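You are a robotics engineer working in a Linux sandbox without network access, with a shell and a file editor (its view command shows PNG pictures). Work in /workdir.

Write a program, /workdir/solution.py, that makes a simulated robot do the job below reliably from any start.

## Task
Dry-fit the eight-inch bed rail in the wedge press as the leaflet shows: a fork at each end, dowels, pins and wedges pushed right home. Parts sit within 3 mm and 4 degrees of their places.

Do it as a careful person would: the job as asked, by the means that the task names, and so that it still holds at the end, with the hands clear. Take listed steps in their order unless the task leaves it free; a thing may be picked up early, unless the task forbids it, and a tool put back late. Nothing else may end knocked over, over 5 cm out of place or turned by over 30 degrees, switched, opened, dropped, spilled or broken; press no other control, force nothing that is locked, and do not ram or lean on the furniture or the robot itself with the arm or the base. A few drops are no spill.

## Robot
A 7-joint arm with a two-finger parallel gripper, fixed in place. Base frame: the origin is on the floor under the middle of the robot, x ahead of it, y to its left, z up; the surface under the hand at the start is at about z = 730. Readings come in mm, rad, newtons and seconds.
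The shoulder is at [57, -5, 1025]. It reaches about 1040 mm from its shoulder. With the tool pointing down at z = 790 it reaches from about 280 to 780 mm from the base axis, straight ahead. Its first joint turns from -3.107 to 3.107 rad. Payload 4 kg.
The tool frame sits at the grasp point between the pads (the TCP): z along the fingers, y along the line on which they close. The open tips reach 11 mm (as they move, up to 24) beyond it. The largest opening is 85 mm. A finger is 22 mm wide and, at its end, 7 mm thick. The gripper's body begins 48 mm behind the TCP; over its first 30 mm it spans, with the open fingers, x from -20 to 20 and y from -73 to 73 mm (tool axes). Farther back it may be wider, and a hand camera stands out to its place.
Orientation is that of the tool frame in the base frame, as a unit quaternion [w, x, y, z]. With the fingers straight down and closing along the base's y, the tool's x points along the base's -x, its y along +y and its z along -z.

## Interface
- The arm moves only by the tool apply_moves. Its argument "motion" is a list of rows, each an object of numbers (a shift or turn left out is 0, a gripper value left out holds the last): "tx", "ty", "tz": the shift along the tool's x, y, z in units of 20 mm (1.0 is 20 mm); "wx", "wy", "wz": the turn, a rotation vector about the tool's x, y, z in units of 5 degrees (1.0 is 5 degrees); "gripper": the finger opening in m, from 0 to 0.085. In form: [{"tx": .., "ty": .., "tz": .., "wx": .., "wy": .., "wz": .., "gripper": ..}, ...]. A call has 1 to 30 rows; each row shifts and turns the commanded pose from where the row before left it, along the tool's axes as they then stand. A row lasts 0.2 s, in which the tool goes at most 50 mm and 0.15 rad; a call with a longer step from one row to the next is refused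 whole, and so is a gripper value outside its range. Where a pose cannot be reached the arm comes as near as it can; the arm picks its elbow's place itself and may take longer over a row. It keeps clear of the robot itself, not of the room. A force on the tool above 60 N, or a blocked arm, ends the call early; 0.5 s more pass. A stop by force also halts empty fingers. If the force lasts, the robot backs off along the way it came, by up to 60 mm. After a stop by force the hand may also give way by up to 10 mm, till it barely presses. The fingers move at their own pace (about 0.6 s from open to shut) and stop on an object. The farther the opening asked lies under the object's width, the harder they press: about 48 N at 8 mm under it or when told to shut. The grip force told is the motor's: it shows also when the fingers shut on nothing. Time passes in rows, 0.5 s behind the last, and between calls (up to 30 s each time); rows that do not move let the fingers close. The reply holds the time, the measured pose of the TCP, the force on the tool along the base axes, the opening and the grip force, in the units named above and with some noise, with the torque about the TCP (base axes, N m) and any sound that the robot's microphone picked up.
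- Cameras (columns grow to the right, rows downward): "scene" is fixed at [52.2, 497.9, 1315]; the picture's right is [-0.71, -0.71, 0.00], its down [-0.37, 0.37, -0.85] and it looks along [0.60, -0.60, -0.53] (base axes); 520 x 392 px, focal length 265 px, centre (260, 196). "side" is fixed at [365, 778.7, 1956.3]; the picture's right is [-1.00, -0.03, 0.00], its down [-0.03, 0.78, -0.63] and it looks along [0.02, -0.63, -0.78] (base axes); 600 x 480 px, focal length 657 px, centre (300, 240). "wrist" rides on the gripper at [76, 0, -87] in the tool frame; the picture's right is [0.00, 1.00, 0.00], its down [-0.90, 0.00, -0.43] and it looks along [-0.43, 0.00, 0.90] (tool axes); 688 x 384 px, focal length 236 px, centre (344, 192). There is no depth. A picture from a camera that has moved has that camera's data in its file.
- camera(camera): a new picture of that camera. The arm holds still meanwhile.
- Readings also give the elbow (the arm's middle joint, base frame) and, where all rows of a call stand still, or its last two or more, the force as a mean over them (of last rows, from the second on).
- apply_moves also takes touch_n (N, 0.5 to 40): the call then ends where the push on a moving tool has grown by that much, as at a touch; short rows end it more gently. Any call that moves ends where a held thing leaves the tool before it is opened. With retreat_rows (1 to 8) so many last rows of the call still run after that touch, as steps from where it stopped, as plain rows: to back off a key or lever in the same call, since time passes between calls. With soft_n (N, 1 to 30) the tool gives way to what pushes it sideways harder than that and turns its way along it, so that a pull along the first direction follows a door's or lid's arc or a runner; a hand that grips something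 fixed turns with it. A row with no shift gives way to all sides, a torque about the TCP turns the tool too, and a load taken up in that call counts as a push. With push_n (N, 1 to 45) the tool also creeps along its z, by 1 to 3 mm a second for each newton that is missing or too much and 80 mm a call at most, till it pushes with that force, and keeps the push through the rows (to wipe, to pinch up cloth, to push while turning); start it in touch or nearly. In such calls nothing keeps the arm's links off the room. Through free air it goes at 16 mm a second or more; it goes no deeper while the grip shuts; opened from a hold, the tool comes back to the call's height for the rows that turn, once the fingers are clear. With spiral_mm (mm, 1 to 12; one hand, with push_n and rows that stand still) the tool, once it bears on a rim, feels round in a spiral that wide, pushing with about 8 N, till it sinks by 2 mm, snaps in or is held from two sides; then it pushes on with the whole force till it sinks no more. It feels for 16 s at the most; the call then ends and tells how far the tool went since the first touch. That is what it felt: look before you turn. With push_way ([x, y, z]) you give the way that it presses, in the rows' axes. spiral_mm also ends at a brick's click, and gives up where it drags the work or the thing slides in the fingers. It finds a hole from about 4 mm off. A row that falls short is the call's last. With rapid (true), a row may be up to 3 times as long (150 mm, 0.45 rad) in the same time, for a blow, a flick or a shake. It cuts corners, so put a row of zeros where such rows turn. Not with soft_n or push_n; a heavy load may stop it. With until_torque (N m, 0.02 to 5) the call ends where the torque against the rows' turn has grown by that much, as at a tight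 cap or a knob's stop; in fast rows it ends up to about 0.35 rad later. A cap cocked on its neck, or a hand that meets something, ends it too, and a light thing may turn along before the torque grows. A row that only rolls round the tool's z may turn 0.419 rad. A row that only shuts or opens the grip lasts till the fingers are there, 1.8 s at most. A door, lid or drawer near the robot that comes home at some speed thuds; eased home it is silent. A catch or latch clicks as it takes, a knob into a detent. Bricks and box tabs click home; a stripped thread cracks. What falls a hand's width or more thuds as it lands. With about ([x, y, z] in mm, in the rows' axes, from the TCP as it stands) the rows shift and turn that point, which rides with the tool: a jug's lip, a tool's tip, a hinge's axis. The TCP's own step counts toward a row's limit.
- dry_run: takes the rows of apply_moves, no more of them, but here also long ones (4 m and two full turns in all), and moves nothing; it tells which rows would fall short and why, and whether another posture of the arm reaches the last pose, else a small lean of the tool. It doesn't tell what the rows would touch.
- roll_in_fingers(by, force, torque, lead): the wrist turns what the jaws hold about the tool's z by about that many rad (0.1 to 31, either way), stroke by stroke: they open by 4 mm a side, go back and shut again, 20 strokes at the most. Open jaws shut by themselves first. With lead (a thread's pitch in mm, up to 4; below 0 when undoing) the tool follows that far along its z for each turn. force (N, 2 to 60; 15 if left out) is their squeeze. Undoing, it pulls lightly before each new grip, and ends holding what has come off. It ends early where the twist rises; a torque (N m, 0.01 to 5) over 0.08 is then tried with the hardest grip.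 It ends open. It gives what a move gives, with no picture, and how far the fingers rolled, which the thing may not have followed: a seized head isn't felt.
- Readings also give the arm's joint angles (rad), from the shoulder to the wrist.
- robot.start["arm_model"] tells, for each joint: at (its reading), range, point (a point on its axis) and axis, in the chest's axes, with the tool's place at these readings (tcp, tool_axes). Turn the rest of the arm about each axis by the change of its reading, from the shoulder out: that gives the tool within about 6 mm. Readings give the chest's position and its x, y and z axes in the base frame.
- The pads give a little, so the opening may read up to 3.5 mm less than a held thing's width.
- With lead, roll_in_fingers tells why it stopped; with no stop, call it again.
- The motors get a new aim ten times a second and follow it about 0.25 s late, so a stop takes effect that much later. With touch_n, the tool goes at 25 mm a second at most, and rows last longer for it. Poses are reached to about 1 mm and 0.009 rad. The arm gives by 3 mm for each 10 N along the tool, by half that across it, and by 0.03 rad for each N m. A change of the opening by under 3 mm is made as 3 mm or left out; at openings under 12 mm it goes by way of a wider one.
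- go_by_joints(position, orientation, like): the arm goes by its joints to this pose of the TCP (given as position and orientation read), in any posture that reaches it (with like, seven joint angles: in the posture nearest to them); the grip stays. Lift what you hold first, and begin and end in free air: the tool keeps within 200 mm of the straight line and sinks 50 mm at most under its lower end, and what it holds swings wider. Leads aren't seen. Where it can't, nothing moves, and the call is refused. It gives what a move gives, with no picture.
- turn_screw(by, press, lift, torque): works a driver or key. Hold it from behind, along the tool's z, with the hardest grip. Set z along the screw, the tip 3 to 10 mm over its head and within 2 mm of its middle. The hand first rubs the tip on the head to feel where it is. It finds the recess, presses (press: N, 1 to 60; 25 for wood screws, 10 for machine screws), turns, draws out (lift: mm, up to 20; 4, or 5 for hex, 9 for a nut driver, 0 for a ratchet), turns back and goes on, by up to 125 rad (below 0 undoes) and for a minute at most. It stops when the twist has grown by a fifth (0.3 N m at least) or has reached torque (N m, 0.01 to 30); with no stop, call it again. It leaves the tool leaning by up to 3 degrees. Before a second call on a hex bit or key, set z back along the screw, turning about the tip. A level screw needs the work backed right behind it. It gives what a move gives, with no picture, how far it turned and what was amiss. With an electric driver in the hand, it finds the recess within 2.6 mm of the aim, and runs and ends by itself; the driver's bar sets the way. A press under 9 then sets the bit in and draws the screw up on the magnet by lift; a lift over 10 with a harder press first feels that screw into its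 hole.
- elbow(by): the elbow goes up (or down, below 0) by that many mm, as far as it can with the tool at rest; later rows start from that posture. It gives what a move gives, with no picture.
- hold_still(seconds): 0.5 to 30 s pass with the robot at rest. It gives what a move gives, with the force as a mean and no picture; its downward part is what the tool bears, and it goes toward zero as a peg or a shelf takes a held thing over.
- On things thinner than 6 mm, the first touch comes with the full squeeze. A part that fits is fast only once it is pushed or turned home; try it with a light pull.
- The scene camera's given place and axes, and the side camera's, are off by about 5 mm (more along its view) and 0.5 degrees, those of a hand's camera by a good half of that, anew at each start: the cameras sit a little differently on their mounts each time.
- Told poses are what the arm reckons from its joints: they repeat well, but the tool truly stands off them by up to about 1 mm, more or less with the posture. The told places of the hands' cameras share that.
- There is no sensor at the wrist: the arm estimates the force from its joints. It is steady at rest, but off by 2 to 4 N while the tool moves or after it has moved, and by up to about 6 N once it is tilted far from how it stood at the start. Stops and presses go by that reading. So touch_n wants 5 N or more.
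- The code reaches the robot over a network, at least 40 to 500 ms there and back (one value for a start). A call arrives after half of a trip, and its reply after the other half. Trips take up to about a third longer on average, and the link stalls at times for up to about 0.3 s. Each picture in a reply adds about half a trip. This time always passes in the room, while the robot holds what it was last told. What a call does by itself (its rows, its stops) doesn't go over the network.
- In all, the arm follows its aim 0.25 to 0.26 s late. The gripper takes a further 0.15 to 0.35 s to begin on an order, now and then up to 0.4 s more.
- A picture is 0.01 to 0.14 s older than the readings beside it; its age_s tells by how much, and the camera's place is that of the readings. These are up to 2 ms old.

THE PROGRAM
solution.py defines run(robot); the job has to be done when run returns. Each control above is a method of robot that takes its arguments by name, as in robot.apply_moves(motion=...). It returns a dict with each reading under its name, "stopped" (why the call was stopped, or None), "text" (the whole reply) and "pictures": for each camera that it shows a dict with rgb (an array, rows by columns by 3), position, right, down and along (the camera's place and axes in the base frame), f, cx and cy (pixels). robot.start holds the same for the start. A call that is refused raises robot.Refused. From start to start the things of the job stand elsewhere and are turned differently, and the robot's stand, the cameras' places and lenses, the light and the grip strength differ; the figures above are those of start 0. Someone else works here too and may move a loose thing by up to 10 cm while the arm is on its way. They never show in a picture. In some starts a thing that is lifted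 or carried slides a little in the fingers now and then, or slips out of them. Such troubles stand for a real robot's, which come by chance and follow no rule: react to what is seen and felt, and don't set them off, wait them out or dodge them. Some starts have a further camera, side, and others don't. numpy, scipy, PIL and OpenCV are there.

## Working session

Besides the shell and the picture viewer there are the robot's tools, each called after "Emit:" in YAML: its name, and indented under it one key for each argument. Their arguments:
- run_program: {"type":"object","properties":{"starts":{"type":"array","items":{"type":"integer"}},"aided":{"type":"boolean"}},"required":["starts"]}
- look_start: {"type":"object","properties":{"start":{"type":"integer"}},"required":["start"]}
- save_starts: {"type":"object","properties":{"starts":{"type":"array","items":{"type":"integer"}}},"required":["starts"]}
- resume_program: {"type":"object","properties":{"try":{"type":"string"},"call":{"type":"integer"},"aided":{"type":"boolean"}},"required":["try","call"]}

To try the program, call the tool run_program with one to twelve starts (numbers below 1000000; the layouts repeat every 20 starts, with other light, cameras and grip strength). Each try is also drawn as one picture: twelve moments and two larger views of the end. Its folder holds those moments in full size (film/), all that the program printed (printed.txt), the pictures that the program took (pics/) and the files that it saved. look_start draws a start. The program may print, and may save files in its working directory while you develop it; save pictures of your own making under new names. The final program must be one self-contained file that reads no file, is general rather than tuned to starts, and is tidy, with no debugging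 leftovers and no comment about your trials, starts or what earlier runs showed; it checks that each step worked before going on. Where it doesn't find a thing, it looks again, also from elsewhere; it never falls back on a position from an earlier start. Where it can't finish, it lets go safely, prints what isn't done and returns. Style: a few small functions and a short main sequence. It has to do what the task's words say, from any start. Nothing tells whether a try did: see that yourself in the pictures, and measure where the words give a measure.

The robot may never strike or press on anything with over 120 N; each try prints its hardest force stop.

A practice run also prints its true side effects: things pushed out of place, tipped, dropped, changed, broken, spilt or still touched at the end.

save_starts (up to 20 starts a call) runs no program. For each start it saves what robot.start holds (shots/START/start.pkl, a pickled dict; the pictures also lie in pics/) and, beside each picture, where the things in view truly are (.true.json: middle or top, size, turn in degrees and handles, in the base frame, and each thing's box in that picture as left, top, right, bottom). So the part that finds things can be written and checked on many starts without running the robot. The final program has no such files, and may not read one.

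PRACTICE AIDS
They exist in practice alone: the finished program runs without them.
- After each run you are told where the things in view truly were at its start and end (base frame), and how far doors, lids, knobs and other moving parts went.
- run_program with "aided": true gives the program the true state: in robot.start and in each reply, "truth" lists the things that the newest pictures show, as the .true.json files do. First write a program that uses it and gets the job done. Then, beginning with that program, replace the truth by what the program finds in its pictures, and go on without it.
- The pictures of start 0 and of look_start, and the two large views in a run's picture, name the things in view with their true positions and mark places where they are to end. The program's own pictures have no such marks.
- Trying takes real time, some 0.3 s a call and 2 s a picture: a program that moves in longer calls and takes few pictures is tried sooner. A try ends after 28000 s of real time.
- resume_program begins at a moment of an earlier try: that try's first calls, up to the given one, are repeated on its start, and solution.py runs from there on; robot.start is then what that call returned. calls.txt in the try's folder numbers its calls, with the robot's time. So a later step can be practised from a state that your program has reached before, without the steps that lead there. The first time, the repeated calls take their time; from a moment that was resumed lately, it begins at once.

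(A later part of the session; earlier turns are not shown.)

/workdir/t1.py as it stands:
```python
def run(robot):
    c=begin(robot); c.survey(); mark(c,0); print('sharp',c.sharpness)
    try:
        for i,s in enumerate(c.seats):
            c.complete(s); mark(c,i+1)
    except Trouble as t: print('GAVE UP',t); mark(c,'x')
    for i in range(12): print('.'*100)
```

```bash
cd /workdir; wc -l src/*.py dev.py t1.py; cat src/a_geometry.py src/b_parts.py
```

```text
  176 src/a_geometry.py
  121 src/b_parts.py
  103 src/c_arm.py
  197 src/d_vision.py
  102 src/e_plan.py
  322 src/f_job.py
   48 dev.py
    7 t1.py
 1076 total
"""Dry-fit the eight-inch bed rail in the wedge press.

Every part has a small solid model. The models are found in the hand camera's
pictures by colour and fitted to their edges, on the bench and in the fingers.
Lengths are in mm, angles in degrees, and poses are 4 x 4 matrices.
"""
import collections
import copy
import functools
import itertools

import cv2
import numpy as np
from numpy.linalg import inv, norm
from scipy.spatial.transform import Rotation

BENCH_Z = 730.0
BOTH = (1, -1)
FAR = 30.0


class Trouble(Exception):
    """A step did not work."""


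# ---------------------------------------------------------------- geometry

def frame(place=(0, 0, 0), turn=(0, 0, 0)):
    """The pose with this position and this rotation vector."""
    pose = np.eye(4)
    pose[:3, :3] = Rotation.from_rotvec(np.radians(turn)).as_matrix()
    pose[:3, 3] = place
    return pose


def shift(x=0, y=0, z=0):
    return frame((x, y, z))


def spin(x=0, y=0, z=0):
    return frame(turn=(x, y, z))


def unframe(pose):
    """Position and rotation vector of a pose, as six numbers."""
    return np.r_[pose[:3, 3], np.degrees(Rotation.from_matrix(pose[:3, :3]).as_rotvec())]


def tool_pose(place, yaw, tilt=0, lean=0):
    """Fingers down with the camera on the side of yaw, then tipped toward that side by tilt."""
    return frame(place, (0, 0, yaw)) @ spin(x=180) @ spin(lean, tilt)


def apply(pose, points):
    return np.asarray(points, float) @ pose[:3, :3].T + pose[:3, 3]


def unit(vectors):
    return vectors / (norm(vectors, axis=-1, keepdims=True) + 1e-12)


def wrap(angle):
    return (angle + 180) % 360 - 180


class Solid:
    """A convex body between two matching rings of corners."""

    def __init__(self, ring_a, ring_b, round_sides=False):
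        a, b = np.array(ring_a, float), np.array(ring_b, float)
        n, after = len(a), np.roll(np.arange(len(a)), -1)
        self.corners = np.vstack([a, b])
        ends = [np.cross(r[n // 3] - r[0], r[2 * n // 3] - r[0]) for r in (a, b)]
        normals = unit(np.vstack([np.cross(b[after] - a, b - a[after]), ends]))
        anchors = np.vstack([a, a[0], b[0]])
        normals *= np.sign(np.sum(normals * (anchors - self.corners.mean(0)), 1))[:, None]
        self.planes = np.c_[normals, -np.sum(normals * anchors, 1)]
        self.edges = [edge for i, j in enumerate(after) for edge in (
            (a[i], a[j], normals[i], normals[n], True),
            (b[i], b[j], normals[i], normals[n + 1], True),
            (a[i], b[i], normals[i], normals[i - 1 if i else n - 1], not round_sides))]

    def heights(self, points):
        """How far each point lies outside each face."""
        return points @ self.planes[:, :3].T + self.planes[:, 3]

    def hides(self, points, eye):
        near, far = self.heights(points) + 0.15, self.heights(eye) + 0.15
        cut = near / (near - far + 1e-12)
        enter = np.where(near > 0, np.where(far < 0, cut, 2), 0).max(1)
        return enter < np.where((near < 0) & (far > 0), cut, 1).min(1)


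def slab(outline, x):
    """The solid with this outline in y and z, between two values of x."""
    return Solid(*[[(end, y, z) for y, z in outline] for end in x])


def box(x, y, z):
    return slab([(y[0], z[0]), (y[1], z[0]), (y[1], z[1]), (y[0], z[1])], x)


def circle(centre, axis, radius, n=24):
    axis = unit(np.array(axis, float))
    u = unit(np.cross(axis, (0, 1, 0) if abs(axis[1]) < 0.9 else (1, 0, 0)))
    angles = np.arange(n) * 2 * np.pi / n
    return centre + radius * (np.outer(np.cos(angles), u) + np.outer(np.sin(angles), np.cross(axis, u)))


def rod(start, end, radius, end_radius=None):
    axis = np.subtract(end, start)
    return Solid(circle(start, axis, radius), circle(end, axis, end_radius or radius), True)


class Shape:
    """Solids and hole mouths, with points along the edges that a camera can see."""

    def __init__(self, solids, holes=(), spacing=2.5, painted=None):
        self.solids, self.painted = solids, painted or self
        self.corners = np.vstack([solid.corners for solid in solids])
        self.middle = (self.corners.min(0) + self.corners.max(0)) / 2
        self.radius = norm(self.corners - self.middle, axis=1).max()
        edges = [edge for solid in solids for edge in solid.edges]
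        for centre, normal, radius in holes:
            rim = circle(centre, normal, radius)
            edges += [(p, q, normal, normal, True) for p, q in zip(rim, np.roll(rim, 1, 0))]
        rows = []
        for p, q, face_a, face_b, sharp in edges:
            n = max(1, round(norm(q - p) / spacing))
            rows += [np.r_[p + (q - p) * (i + 0.5) / n, unit(q - p), face_a, face_b, sharp, norm(q - p) / n]
                     for i in range(n)]
        rows = np.array(rows)
        filled = sum(self.distance(rows[:, :3] + 0.3 * (a * rows[:, 6:9] + b * rows[:, 9:12])) < -0.01
                     for a, b in ((1, -1), (-1, 1), (1, 1)))
        rows = rows[filled % 2 == 0]
        self.points, self.tangents, self.faces_a, self.faces_b = np.hsplit(rows[:, :12], 4)
        self.sharp, self.lengths = rows[:, 12] > 0, rows[:, 13]
        self.skin = self.points[np.unique(np.round(self.points / 7), axis=0, return_index=True)[1]]

    def distance(self, points):
        """A lower bound of the points' distance from the shape, below 0 inside it."""
        return np.min([solid.heights(points).max(1) for solid in self.solids], 0)

    def hides(self, points, eye):
        """Which of the points lie behind the shape for this eye."""
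        near = norm(np.cross(unit(points - eye), self.middle - eye), axis=1) < self.radius
        if near.any():
            near[near] = np.any([solid.hides(points[near], eye) for solid in self.solids], 0)
        return near


def finger_reach(opening):
    """How far the finger tips stand beyond the TCP."""
    return np.interp(opening, (0, 10, 20, 32, 46, 60, 72, 85), (23.8, 24, 23.8, 23.1, 21.4, 18.7, 15.6, 11))


@functools.cache
def gripper_shape(opening):
    """The gripper's body and fingers, in the tool frame."""
    half, tip = opening / 2, finger_reach(opening)
    knuckle = np.interp(opening, (0, 46), (66, 76)), np.interp(opening, (0, 46, 85), (-62, -78, -95))
    solids = [box((-20, 20), (-42, 42), (-100, -49))]
    for s in BOTH:
        solids += [
            box((-11.3, 11.3), (s * half, s * (half + 7.5)), (tip - 38, tip)),
            slab([(s * (half + y), tip - z) for y, z in ((7, 2), (13, 8), (17, 40), (7, 40))], (-9, 9)),
            slab([(s * (half + 1), tip - 43), (s * (half + 5), tip - 38), (s * (half + 33), tip - 43),
                  (s * knuckle[0], knuckle[1]), (s * 8, -80)], (-17, 17))]
    return Shape(solids, spacing=6)


WRIST_SHAPE = Shape(
    [rod((0, 0, -92), (0, 0, -300), 40), box((-54, -25), (-18, 18), (-127, -80)),
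     box((40, 86), (-48, 48), (-168, -136)),
     Solid(*[[(x, y, z) for x, z in ((60, -98), (91, -82), (103, -106), (72, -124))] for y in (-17, 17)])],
    spacing=6)

# ---------------------------------------------------------------- the parts
# Frames have z up and x along the press. The press's y points to the robot.

POST_X, POST_INNER, POST_OUTER, POST_FRONT, POST_TOP = 173.1, 158.2, 188.0, 30.2, 295.0
BASE_TOP, BLOCK_TOP, PIN_Z, FORK_X = 18.0, 55.5, 273.6, 128.0
WIDE, NARROW, FORK_SLOT, FORK_HEIGHT, BATTEN_HEIGHT = 133.0, 70.0, 90.0, 104.0, 22.0
DOWEL_HOLES = (-120, 120, -72, 72, -24, 24)

PRESS = Shape(
    [box((-200, 200), (-55, 55), (0, BASE_TOP))]
    + [box((a * 55.4, a * 104.7), (b * 10.5, b * 39.8), (BASE_TOP, BLOCK_TOP)) for a in BOTH for b in BOTH]
    + [box((a * POST_INNER, a * POST_OUTER), (b * 10.3, b * POST_FRONT), (BASE_TOP, POST_TOP))
       for a in BOTH for b in BOTH]
    + [box((a * 151.8, a * POST_OUTER), (-10.3, 10.3), (BASE_TOP, 57)) for a in BOTH],
    [((a * POST_X, b * y, PIN_Z), (0, b * side, 0), 5.4)
     for a in BOTH for b in BOTH for y, side in ((POST_FRONT, 1), (10.3, -1))])
WIDE_BOARD = Shape([box((-150, 150), (-9.8, 9.8), (0, WIDE))], [((x, 0, WIDE), (0, 0, 1), 4.95) for x in DOWEL_HOLES])
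NARROW_BOARD = Shape([box((-150, 150), (-9.7, 9.7), (0, NARROW))])
BATTEN = Shape([box((-156.8, 156.8), (-16, 16), (0, BATTEN_HEIGHT))]
               + [box((a * 156.8, a * 218), (-9.4, 9.4), (0, BATTEN_HEIGHT)) for a in BOTH])
FORK = Shape([box((-14.7, 14.7), (-23, 23), (FORK_SLOT, FORK_HEIGHT))]
             + [box((-14.7, 14.7), (b * 10.6, b * 23), (0, FORK_SLOT)) for b in BOTH], spacing=1.5)
WEDGE = Shape([box((0, 24), (-16, 16), (0, 20)),
               Solid(*[[(-66.3, y, 0), (0, y, 0), (0, y, 12), (-66.3, y, 6)] for y in (-8.8, 8.8)])], spacing=1.5)
KNOB = Shape([rod((0, 0, 0), (22.3, 0, 0), 10.7)])
PIN = Shape(KNOB.solids + [rod((0, 0, 0), (-69, 0, 0), 4.9), rod((-69, 0, 0), (-72.5, 0, 0), 4.9, 3)],
            spacing=1.5, painted=KNOB)
DOWEL = Shape([rod((0, 0, 3), (0, 0, 41), 4.65), rod((0, 0, 3), (0, 0, 0.2), 4.65, 3.2),
               rod((0, 0, 41), (0, 0, 43.8), 4.65, 3.2)], spacing=1.5)
DOWEL_BLOCK = Shape([box((-60, 60), (-38, 38), (0, 18))])
PIN_CRADLE = Shape([box((-45, 45), (-24, 24), (0, 26))])
DOWEL_SEATS = [(x, y, 4) for x in (44, 0, -44) for y in (22, -22)]
LEAFLET = Shape([slab([(0, 1), (-152, 264), (-153, 263.4), (-1, 0.4)], (-212, 212))], spacing=6)
BENCH_AND_WALL = Shape([box((-900, 700), (-275, 235), (-40, 0)), box((-900, 700), (-400, -280), (-40, 900))], spacing=999)
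RACK = Shape([box((259, 391), (y - 15, y + 15), (0, 38)) for y in (-78, 122)], spacing=6)
ROBOT_COLUMN = Shape([rod((60, 0, 600), (60, 0, 1120), 60)], spacing=25)

# A tone is log(red / green), log(green / blue) and log(green). A colour runs from a shaded to a lit tone.
MAT_TONE = (-0.25, -0.32, -2.21)
PINE = (0.58, 0.86, -2.8), (0.28, 0.52, -0.4)
BEECH = (0.40, 0.68, -2.2), (0.23, 0.42, -0.4)
CHERRY = (0.85, 0.77, -3.1), (0.38, 0.47, -0.4)
MAPLE = (0.16, 0.31, -1.2), (0.10, 0.27, 0.0)
WALNUT = (0.77, 0.50, -4.7), (0.69, 0.49, -2.6)
BLUE = (-1.0, -1.07, -3.1), (-0.65, -0.81, -1.4)
RED = (1.55, 0.33, -3.1), (1.0, 0.20, -1.4)


class Thing:
    """A part or a fixture. While it is held, grip is its pose in the tool frame."""

    def __init__(self, name, shape, colour=None, rests=(np.eye(4),), pose=None):
        self.name, self.shape, self.colour, self.rests = name, shape, colour, rests
        self.pose, self.grip, self.hides_others = pose, None, True

    def pose_at(self, tool):
        return self.pose if self.grip is None else tool @ self.grip

    def put(self, pose):
        """Set the grip of a held thing, else the pose."""
        self.pose, self.grip = (pose, None) if self.grip is None else (self.pose, pose)

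    @property
    def centre(self):
        return apply(self.pose, self.shape.middle)

    def distance(self, points):
        """A lower bound of the nearest point's distance from the thing, up to FAR."""
        local, corners = apply(inv(self.pose), points), self.shape.corners
        near = local[np.all((local > corners.min(0) - FAR) & (local < corners.max(0) + FAR), 1)]
        return min(FAR, self.shape.distance(near).min()) if len(near) else FAR

    @property
    def pivot(self):
        """The frame that small moves of the thing are told in: at its middle, or between the pads."""
        return frame(self.shape.middle) if self.grip is None else inv(self.grip) @ shift(z=14)

    def gap(self, other):
        if norm(self.centre - other.centre) > self.shape.radius + other.shape.radius + FAR:
            return FAR
        return min(a.distance(apply(b.pose, b.shape.skin)) for a, b in ((self, other), (other, self)))


Hold = collections.namedtuple("Hold", "penalty tool width opening")


CROSSWISE = (90, -90, 72, -72, 108, -108)


def holds(pinch, width, bite, yaws=(0, 180)):
    """Holds that close on this point of a part, with the finger tips going bite beyond it. The best come first."""
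    return sorted((Hold(abs(tilt) / 2 + (14 - play) + (yaw % 90 > 0) * 6,
                        tool_pose(pinch, yaw, tilt) @ shift(z=bite - finger_reach(width)), width, width + play)
                   for tilt in range(-30, 31, 10) for yaw in yaws for play in (14, 7) if play > 7 or yaw % 90 == 0),
                  key=lambda hold: hold.penalty)


class Part(Thing):
    """A loose thing. Its turns leave its shape the same, and its spare holds serve only to move it."""

    def __init__(self, name, shape, colour, holds, spare_holds=(), rests=(np.eye(4),), turns=(np.eye(4), spin(z=180))):
        super().__init__(name, shape, colour, rests)
        self.holds, self.spare_holds, self.turns = holds, list(spare_holds), turns
        self.hold, self.fitted = None, False
        self.back = {"wedge": (25.3, 0, 11), "pin": (23.5, 0, 0)}.get(name, (0, 0, shape.corners[:, 2].max()))


def make_parts():
    """The loose things by their kind."""
    rolls = [spin(x=angle) for angle in (0, 15, -15)]
    spins = [spin(z=angle) for angle in range(0, 360, 30)]
    return {
        "wide board": [Part("wide board", WIDE_BOARD, CHERRY, holds((0, 0, WIDE - 17), 20, 17), (), [shift(z=4)])],
        "narrow board": [Part("narrow board", NARROW_BOARD, CHERRY, holds((0, 0, NARROW - 17), 20, 17), (), [shift(z=4)])],
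        "batten": [Part("batten", BATTEN, MAPLE, holds((0, 0, 15), 32, 9))],
        "fork": [Part("fork", FORK, WALNUT, holds((0, 0, 90), 46, 13), holds((0, 0, 94), 30, 10, CROSSWISE[:2])) for _ in BOTH],
        "wedge": [Part("wedge", WEDGE, RED, holds((15, 0, 13), 32, 7), holds((12, 0, 16), 24, 2.5, CROSSWISE), turns=[np.eye(4)])
                  for _ in BOTH],
        "pin": [Part("pin", PIN, BLUE, holds((14, 0, 0), 22, 10), (), [shift(z=25)], rolls) for _ in BOTH],
        "dowel": [Part("dowel", DOWEL, BEECH, holds((0, 0, 36), 10, 7), (), [shift(z=4)], spins) for _ in DOWEL_HOLES]}
```

```bash
cd /workdir; cat src/c_arm.py src/d_vision.py
```

```text
# ---------------------------------------------------------------- the arm

SHOULDER, UPPER_ARM, FOREARM, WRIST = np.array([60.0, 0.0, 1025.0]), 420.8, 314.4, 309.5


def bearing(place):
    return np.degrees(np.arctan2(place[1] - SHOULDER[1], place[0] - SHOULDER[0]))


def tool_angles(tool):
    """The yaw, tilt and lean of a tool pose, with the yaw unwrapped as the last joint turns."""
    x, y, z, w = Rotation.from_matrix((tool @ spin(x=180))[:3, :3]).as_quat()
    yaw = np.degrees(2 * np.arctan2(z, w))
    lean, tilt, _ = unframe(spin(x=180) @ spin(z=-yaw) @ tool)[3:]
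    return np.array([bearing(tool[:3, 3]) + wrap(yaw - bearing(tool[:3, 3])), tilt, lean])


def forearm(tool):
    """Elbow and wrist for this tool pose, or None if the joints don't reach it with ease."""
    to_wrist = tool[:3, 3] - WRIST * tool[:3, 2] - SHOULDER
    span = norm(to_wrist)
    if not 256 < span < 726 or norm(to_wrist[:2]) < 150:
        return None
    across = unit(np.cross((0, 0, 1), to_wrist))
    along = (span ** 2 + UPPER_ARM ** 2 - FOREARM ** 2) / (2 * span)
    elbow = unit(to_wrist) * along + np.cross(unit(to_wrist), across) * np.sqrt(UPPER_ARM ** 2 - along ** 2)
    lower = unit(to_wrist - elbow)
    hinge = np.cross(lower, tool[:3, 2])
    roll = np.degrees(np.arctan2(hinge @ tool[:3, 0], -hinge @ tool[:3, 1]))
    if hinge @ across < 0.12 or lower @ tool[:3, 2] < -0.39 or abs(roll) > 165:
        return None
    return SHOULDER + elbow, SHOULDER + to_wrist


def between(start, end, step, turn):
    """Tool poses after start up to end, at most step mm and turn degrees apart."""
    a, b = [np.r_[pose[:3, 3], tool_angles(pose)] for pose in (start, end)]
    n = int(np.ceil(max(norm((b - a)[:3]) / step, norm((b - a)[3:]) / turn, 1e-3)))
    return [tool_pose(v[:3], *v[3:]) for v in np.linspace(a, b, n + 1)[1:]]


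class Arm:
    """Moves the tool through poses, and keeps track of the pose that it was last told."""

    def __init__(self, robot):
        self.robot = robot
        self.reading, self.offset = robot.start, np.eye(4)
        self.aim = self.tool

    @property
    def tool(self):
        pose = frame(self.reading["position"])
        pose[:3, :3] = Rotation.from_quat(np.roll(self.reading["orientation"], -1)).as_matrix()
        return self.offset @ pose

    @property
    def opening(self):
        return self.reading["opening"]

    @property
    def force(self):
        return np.array(self.reading["wrist_force"])

    def register(self, offset):
        """Take this as the way from the told poses to the true ones."""
        self.aim, self.offset = offset @ inv(self.offset) @ self.aim, offset

    def follow(self, poses, **options):
        """Go through the poses, one a row. Tells whether the arm came through without a stop."""
        for first in range(0, len(poses), 30):
            rows, passed = [], [self.aim]
            for pose in poses[first:first + 30]:
                row = np.round(unframe(inv(self.aim) @ pose) / (20, 20, 20, 5, 5, 5), 2)
                rows.append(dict(zip(("tx", "ty", "tz", "wx", "wy", "wz"), row.tolist())))
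                passed += [self.aim @ frame(row[:3] * 20 * k, row[3:] * 5 * k) for k in np.linspace(0, 1, 41)[1:]]
                self.aim = passed[-1]
            self.reading = self.robot.apply_moves(motion=rows, **options)
            if self.reading["stopped"]:
                place = self.tool[:3, 3]
                self.aim = min(passed, key=lambda pose: norm(pose[:3, 3] - place))
                return False
        return True

    def move(self, *goals, step=30, turn=6.5, **options):
        """Go to the goals on straight lines."""
        legs = zip((self.aim,) + goals, goals)
        return self.follow([pose for a, b in legs for pose in between(a, b, step, turn)], **options)

    def settle(self):
        """In free air the tool stands at its aim, but for the arm's scatter."""
        miss = unframe(inv(self.aim) @ self.tool)
        print("        miss", miss) #D
        self.aim = self.aim @ frame(*[v * (0.35 if norm(v) < usual else 1) for v, usual in ((miss[:3], 1.2), (miss[3:], 0.6))])

    def glide(self, *goals, **options):
        """Go through free air."""
        if not self.move(*goals, **options):
            raise Trouble(f"the arm was stopped on its way: {self.reading['stopped']}")
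        self.settle()

    def set_fingers(self, opening):
        self.reading = self.robot.apply_moves(motion=[{"gripper": float(np.clip(opening, 0, 85)) / 1000}])

# ---------------------------------------------------------------- seeing

def resting_slack(pose, rise=0.4):
    """How far a thing on the bench may be off, along and about its own axes."""
    upright = np.abs(pose[2, :3]) > 0.8
    return np.r_[np.where(upright, rise, 10), np.where(upright, 10, 0.03)]


def camera_pose(picture):
    pose = frame(picture["position"])
    pose[:3, :3] = Rotation.from_matrix(np.c_[picture["right"], picture["down"], picture["along"]]).as_matrix()
    return pose


class View:
    """A picture of the hand camera, with the pose of the tool that it was taken from."""

    def __init__(self, picture, tool, opening):
        self.tool, self.focal = tool, picture["f"]
        self.centre = np.array([picture["cx"], picture["cy"]]) - 0.5
        self.light = cv2.GaussianBlur((picture["rgb"] / np.float32(255)) ** 2.2, (0, 0), 0.6)
        self.tones = np.log(self.light + 0.002) @ np.float32([[1, 0, 0], [-1, 1, 1], [0, -1, 0]])
        self.size = np.array(self.light.shape[1::-1])
        self.hand = Thing("hand", gripper_shape(round(opening)), pose=tool)

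    def pixels(self, points):
        """Where points that are given in the camera's frame lie in the picture."""
        return points[..., :2] / np.maximum(points[..., 2:], 1) * self.focal + self.centre

    def shows(self, points):
        pixels = self.pixels(points)
        return (points[:, 2] > 20) & np.all((pixels > 3) & (pixels < self.size - 4), 1)

    def sample(self, image, pixels, kind=cv2.INTER_LINEAR):
        return cv2.remap(image, pixels.astype(np.float32), None, kind, borderMode=cv2.BORDER_REPLICATE)

    def edges_near(self, pixels, normals, reach):
        """Offset and sharpness of the likeliest edge on the normal through each pixel."""
        steps = np.arange(-reach - 1, reach + 1.01, 0.5)
        lines = pixels[:, None] + steps[:, None] * normals[:, None]
        light = sum(self.sample(self.light, lines + k * normals[:, None, ::-1] * (1, -1), cv2.INTER_CUBIC)
                    for k in (-1, 0, 1)) / 3
        slope, contrast = [norm(v[:, 2:] - v[:, :-2], axis=2) for v in (light, 255 * np.abs(light) ** (1 / 2.2))]
        peaks = (slope[:, 1:-1] >= slope[:, :-2]) & (slope[:, 1:-1] > slope[:, 2:])
        merit = peaks * np.minimum(contrast[:, 1:-1], 30) * np.exp(-(steps[2:-2] / reach) ** 2)
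        rows, best = np.arange(len(pixels)), merit.argmax(1)
        a, b, c = (slope[rows, best + k] for k in range(3))
        offsets = steps[best + 2] + np.clip(0.25 * (a - c) / (a - 2 * b + c - 1e-9), -0.5, 0.5)
        return offsets, np.clip((contrast[rows, best + 1] - 4) / 14, 0, 1) * (merit.max(1) > 0)


class Sight:
    """Finds the things in views. It knows them all, as they hide each other."""

    def __init__(self, things, mount):
        self.things, self.told_mount, self.mount = things, mount, mount
        self.cast = np.zeros(3, np.float32)

    def in_camera(self, thing, view):
        return inv(view.tool @ self.mount) @ thing.pose_at(view.tool)

    def unhidden(self, points, view):
        """Which of these points in the camera's frame can be seen."""
        clear = view.shows(points)
        for thing in [view.hand] + [t for t in self.things if t.pose is not None]:
            back = inv(self.in_camera(thing, view))
            if clear.any():
                clear[clear] = ~thing.shape.hides(apply(back, points[clear]), back[:3, 3])
        return clear

    def visible_edges(self, thing, view):
        shape, pose = thing.shape, self.in_camera(thing, view)
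        rays = unit(inv(pose)[:3, 3] - shape.points)
        a, b = np.sum(rays * shape.faces_a, 1), np.sum(rays * shape.faces_b, 1)
        facing = np.flatnonzero(np.where(shape.sharp, np.maximum(a, b) > np.where(a == b, 0.25, 0.02), a * b < 0))
        return facing[self.unhidden(apply(pose, shape.points[facing]), view)]

    def measure(self, thing, view, chosen, reach, pivot):
        """For edge points: how they move with the thing and the mount, their offset, sharpness and length."""
        shape, pose = thing.shape, self.in_camera(thing, view)
        points = apply(pose, shape.points[chosen])
        pixels = view.pixels(points)
        along = (view.pixels(points + 0.1 * shape.tangents[chosen] @ pose[:3, :3].T) - pixels) * 10
        normals = unit(along)[:, ::-1] * (-1, 1)
        pull = np.c_[normals, -np.sum(normals * points[:, :2], 1) / points[:, 2]] * view.focal / points[:, 2:]
        own, arms = pull @ (pose @ pivot)[:3, :3], apply(inv(pivot), shape.points[chosen])
        moves = np.c_[own, np.radians(np.cross(arms, own)), -pull, np.radians(np.cross(pull, points))]
        return np.c_[moves, *view.edges_near(pixels, normals, reach), norm(along, axis=1) * shape.lengths[chosen]]

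    def refine(self, thing, views, slack, reaches=(6, 4, 2.5, 1.5, 1.5), mount_slack=1e-4):
        """Fit the thing's pose to the edges. Gives the share of them that is found, and their length."""
        start, mount, step = thing.pose if thing.grip is None else thing.grip, self.mount, np.zeros(12)
        pivot, stiffness = thing.pivot, np.diag(np.r_[slack * np.ones(6), mount_slack * np.ones(6)] ** -2.0)
        for turn, reach in enumerate(reaches):
            if turn % 3 == 0:
                seen = [(view, self.visible_edges(thing, view)) for view in views]
            rows = [self.measure(thing, view, chosen, reach, pivot) for view, chosen in seen if len(chosen)]
            if not rows:
                return 0.0, 0.0
            moves, (offsets, sharpness, lengths) = np.vstack(rows)[:, :12], np.vstack(rows)[:, 12:].T
            change = np.zeros(12)
            for scale in (2, 1, 0.5, 0.3):
                misses = (offsets - moves @ change) / (reach * scale)
                weighted = moves.T * sharpness * lengths / (1 + misses ** 2) ** 2 / (1.2 + lengths.sum() / 400)
                change = np.linalg.solve(weighted @ moves + stiffness, weighted @ offsets - stiffness @ step)
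            step += change
            thing.put(start @ pivot @ frame(step[:3], step[3:6]) @ inv(pivot))
            self.mount = mount @ frame(step[6:9], step[9:])
        found = np.minimum(2 * sharpness, 1) * (np.abs(offsets - moves @ change) < 0.7)
        return found @ lengths / lengths.sum(), lengths.sum()

    def balance(self, views):
        """Learn the colour cast and the brightness from the mat, the bluest wide area at the bench's height."""
        points, tones = np.mgrid[0:700:15, -700:400:15, BENCH_Z:BENCH_Z + 1].reshape(3, -1).T, []
        for view in views:
            seen = apply(inv(view.tool @ self.mount), points)
            columns, rows = view.pixels(seen[self.unhidden(seen, view)]).astype(int).T
            tones.append(view.tones[rows, columns])
        tones = np.vstack(tones)
        warmth = tones[:, 0] + tones[:, 1]
        self.cast = np.median(tones[warmth < np.percentile(warmth, 8) + 0.25], 0) - np.float32(MAT_TONE)

    def likeness(self, view, colour):
        """How well each pixel matches the colour."""
        (shaded, lit), tones = np.float32(colour), view.tones - self.cast
        expected = shaded + (lit - shaded) * np.clip((tones[..., 2:] - shaded[2]) / (lit[2] - shaded[2]), 0, 1)
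        spread = np.float32([0.1 + 0.06 * abs(shaded[0]), 0.1 + 0.04 * abs(shaded[1]), 0.35])
        return 1 / (1 + (np.sum(((tones - expected) / spread) ** 2, 2) / 5) ** 3)

    def open_pixels(self, view, sought):
        """The pixels that show neither the hand nor a known thing that may hide the one sought."""
        mask = np.ones(view.light.shape[:2], np.float32)
        for thing in [view.hand] + [t for t in self.things if t.pose is not None and t is not sought]:
            for solid in thing.shape.solids if thing.hides_others else ():
                corners = apply(self.in_camera(thing, view), solid.corners)
                if corners[:, 2].min() > 2:
                    cv2.fillConvexPoly(mask, cv2.convexHull(view.pixels(corners).astype(np.int32)), 0)
        return mask

    def colour_slices(self, thing, views, planes, cells):
        """On each plane: how well the views agree that the thing's colour is there."""
        totals = np.zeros((len(planes), cells[1], cells[0], 2), np.float32)
        for view in views:
            mask = self.open_pixels(view, thing)
            layers = np.dstack([mask * (1 - self.likeness(view, thing.colour)), mask])
            for total, plane in zip(totals, planes):
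                rays = (inv(view.tool @ self.mount) @ plane)[:3, [0, 1, 3]]
                warp = np.vstack([rays[:2] * view.focal + np.outer(view.centre, rays[2]), rays[2]])
                ahead = rays[2, 0] * np.arange(cells[0]) + rays[2, 1] * np.arange(cells[1])[:, None] + rays[2, 2] > 20
                total += ahead[..., None] * cv2.warpPerspective(
                    layers, warp, cells, flags=cv2.INTER_LINEAR | cv2.WARP_INVERSE_MAP)
        return np.clip((totals[..., 1] - 1.5 * totals[..., 0] + 0.1) / (totals[..., 1] + 0.3), 0, 1)

    def guesses(self, thing, views, ground, span, rest):
        """Poses on the ground, at most span from its origin, where the colour has the thing's outline."""
        body = thing.shape.painted
        corners = apply(rest, body.corners)
        radius, low, high = norm(corners[:, :2], axis=1).max(), corners[:, 2].min(), corners[:, 2].max()
        cell, heights = np.clip(radius / 14, 1.5, 4), low + (high - low) * np.array([0.05, 0.5, 0.93])
        half, n = np.ceil(np.divide(span, cell)).astype(int), int(radius / cell) + 5
        planes = [ground @ shift(*-half * cell, z) @ np.diag([cell, cell, 1, 1]) for z in heights]
        slices = self.colour_slices(thing, views, planes, tuple(2 * half + 1))
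        grid = np.mgrid[-n:n + 1, -n:n + 1][::-1].reshape(2, -1).T * cell
        gaps = [body.distance(apply(inv(rest), np.c_[grid, np.full(len(grid), z)])).reshape(2 * n + 1, -1)
                for z in heights]
        masks = [(gap < 0, (gap > cell) & (gap < 4 * cell)) for gap in gaps]
        kernels = [np.float32(inside / inside.sum() - ring / ring.sum()) for inside, ring in masks]
        found = []
        for yaw in np.linspace(0, 360, int(3.2 * radius / cell), endpoint=False):
            turn = cv2.getRotationMatrix2D((n, n), -yaw, 1)
            score = np.mean([cv2.filter2D(layer, -1, cv2.warpAffine(kernel, turn, kernel.shape))
                             for layer, kernel in zip(slices, kernels)], 0)
            peaks = np.argwhere((score >= cv2.dilate(score, np.ones((9, 9)))) & (score > max(0.12, 0.6 * score.max())))
            found += [(score[row, column], ground @ frame((*((column, row) - half) * cell, 0), (0, 0, yaw)) @ rest)
                      for row, column in peaks[np.argsort(-score[tuple(peaks.T)])[:4]]]
        return found

    def best_of(self, thing, views, poses, weights=None):
        """Fit the thing from each of these poses and keep the best fit. Gives its merit."""
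        results = [(0, None)]
        for thing.pose, weight in zip(poses, weights or np.ones(len(poses))):
            share, length = self.refine(thing, views, resting_slack(thing.pose, 2), (8, 6, 5, 4, 3, 2.5, 1.5, 1.5))
            results.append((weight * share * length / (length + 30), thing.pose))
        merit, thing.pose = max(results, key=lambda result: result[0])
        return merit

    def search(self, thing, views, ground, span, tries=6):
        """Set the thing to its likeliest pose on the ground. Gives the merit of that pose."""
        guesses = [guess for rest in thing.rests for guess in self.guesses(thing, views, ground, span, rest)]
        poses, weights, tried = [], [], []
        for score, pose in sorted(guesses, key=lambda guess: -guess[0]):
            corners = apply(pose, thing.shape.corners)
            if len(poses) < tries and all(
                    norm(corners[:, None] - other, axis=2).min(1).max() > 6 + thing.shape.radius / 8 for other in tried):
                poses, weights, tried = poses + [pose], weights + [score ** 0.25], tried + [corners]
        return self.best_of(thing, views, poses, weights)
```

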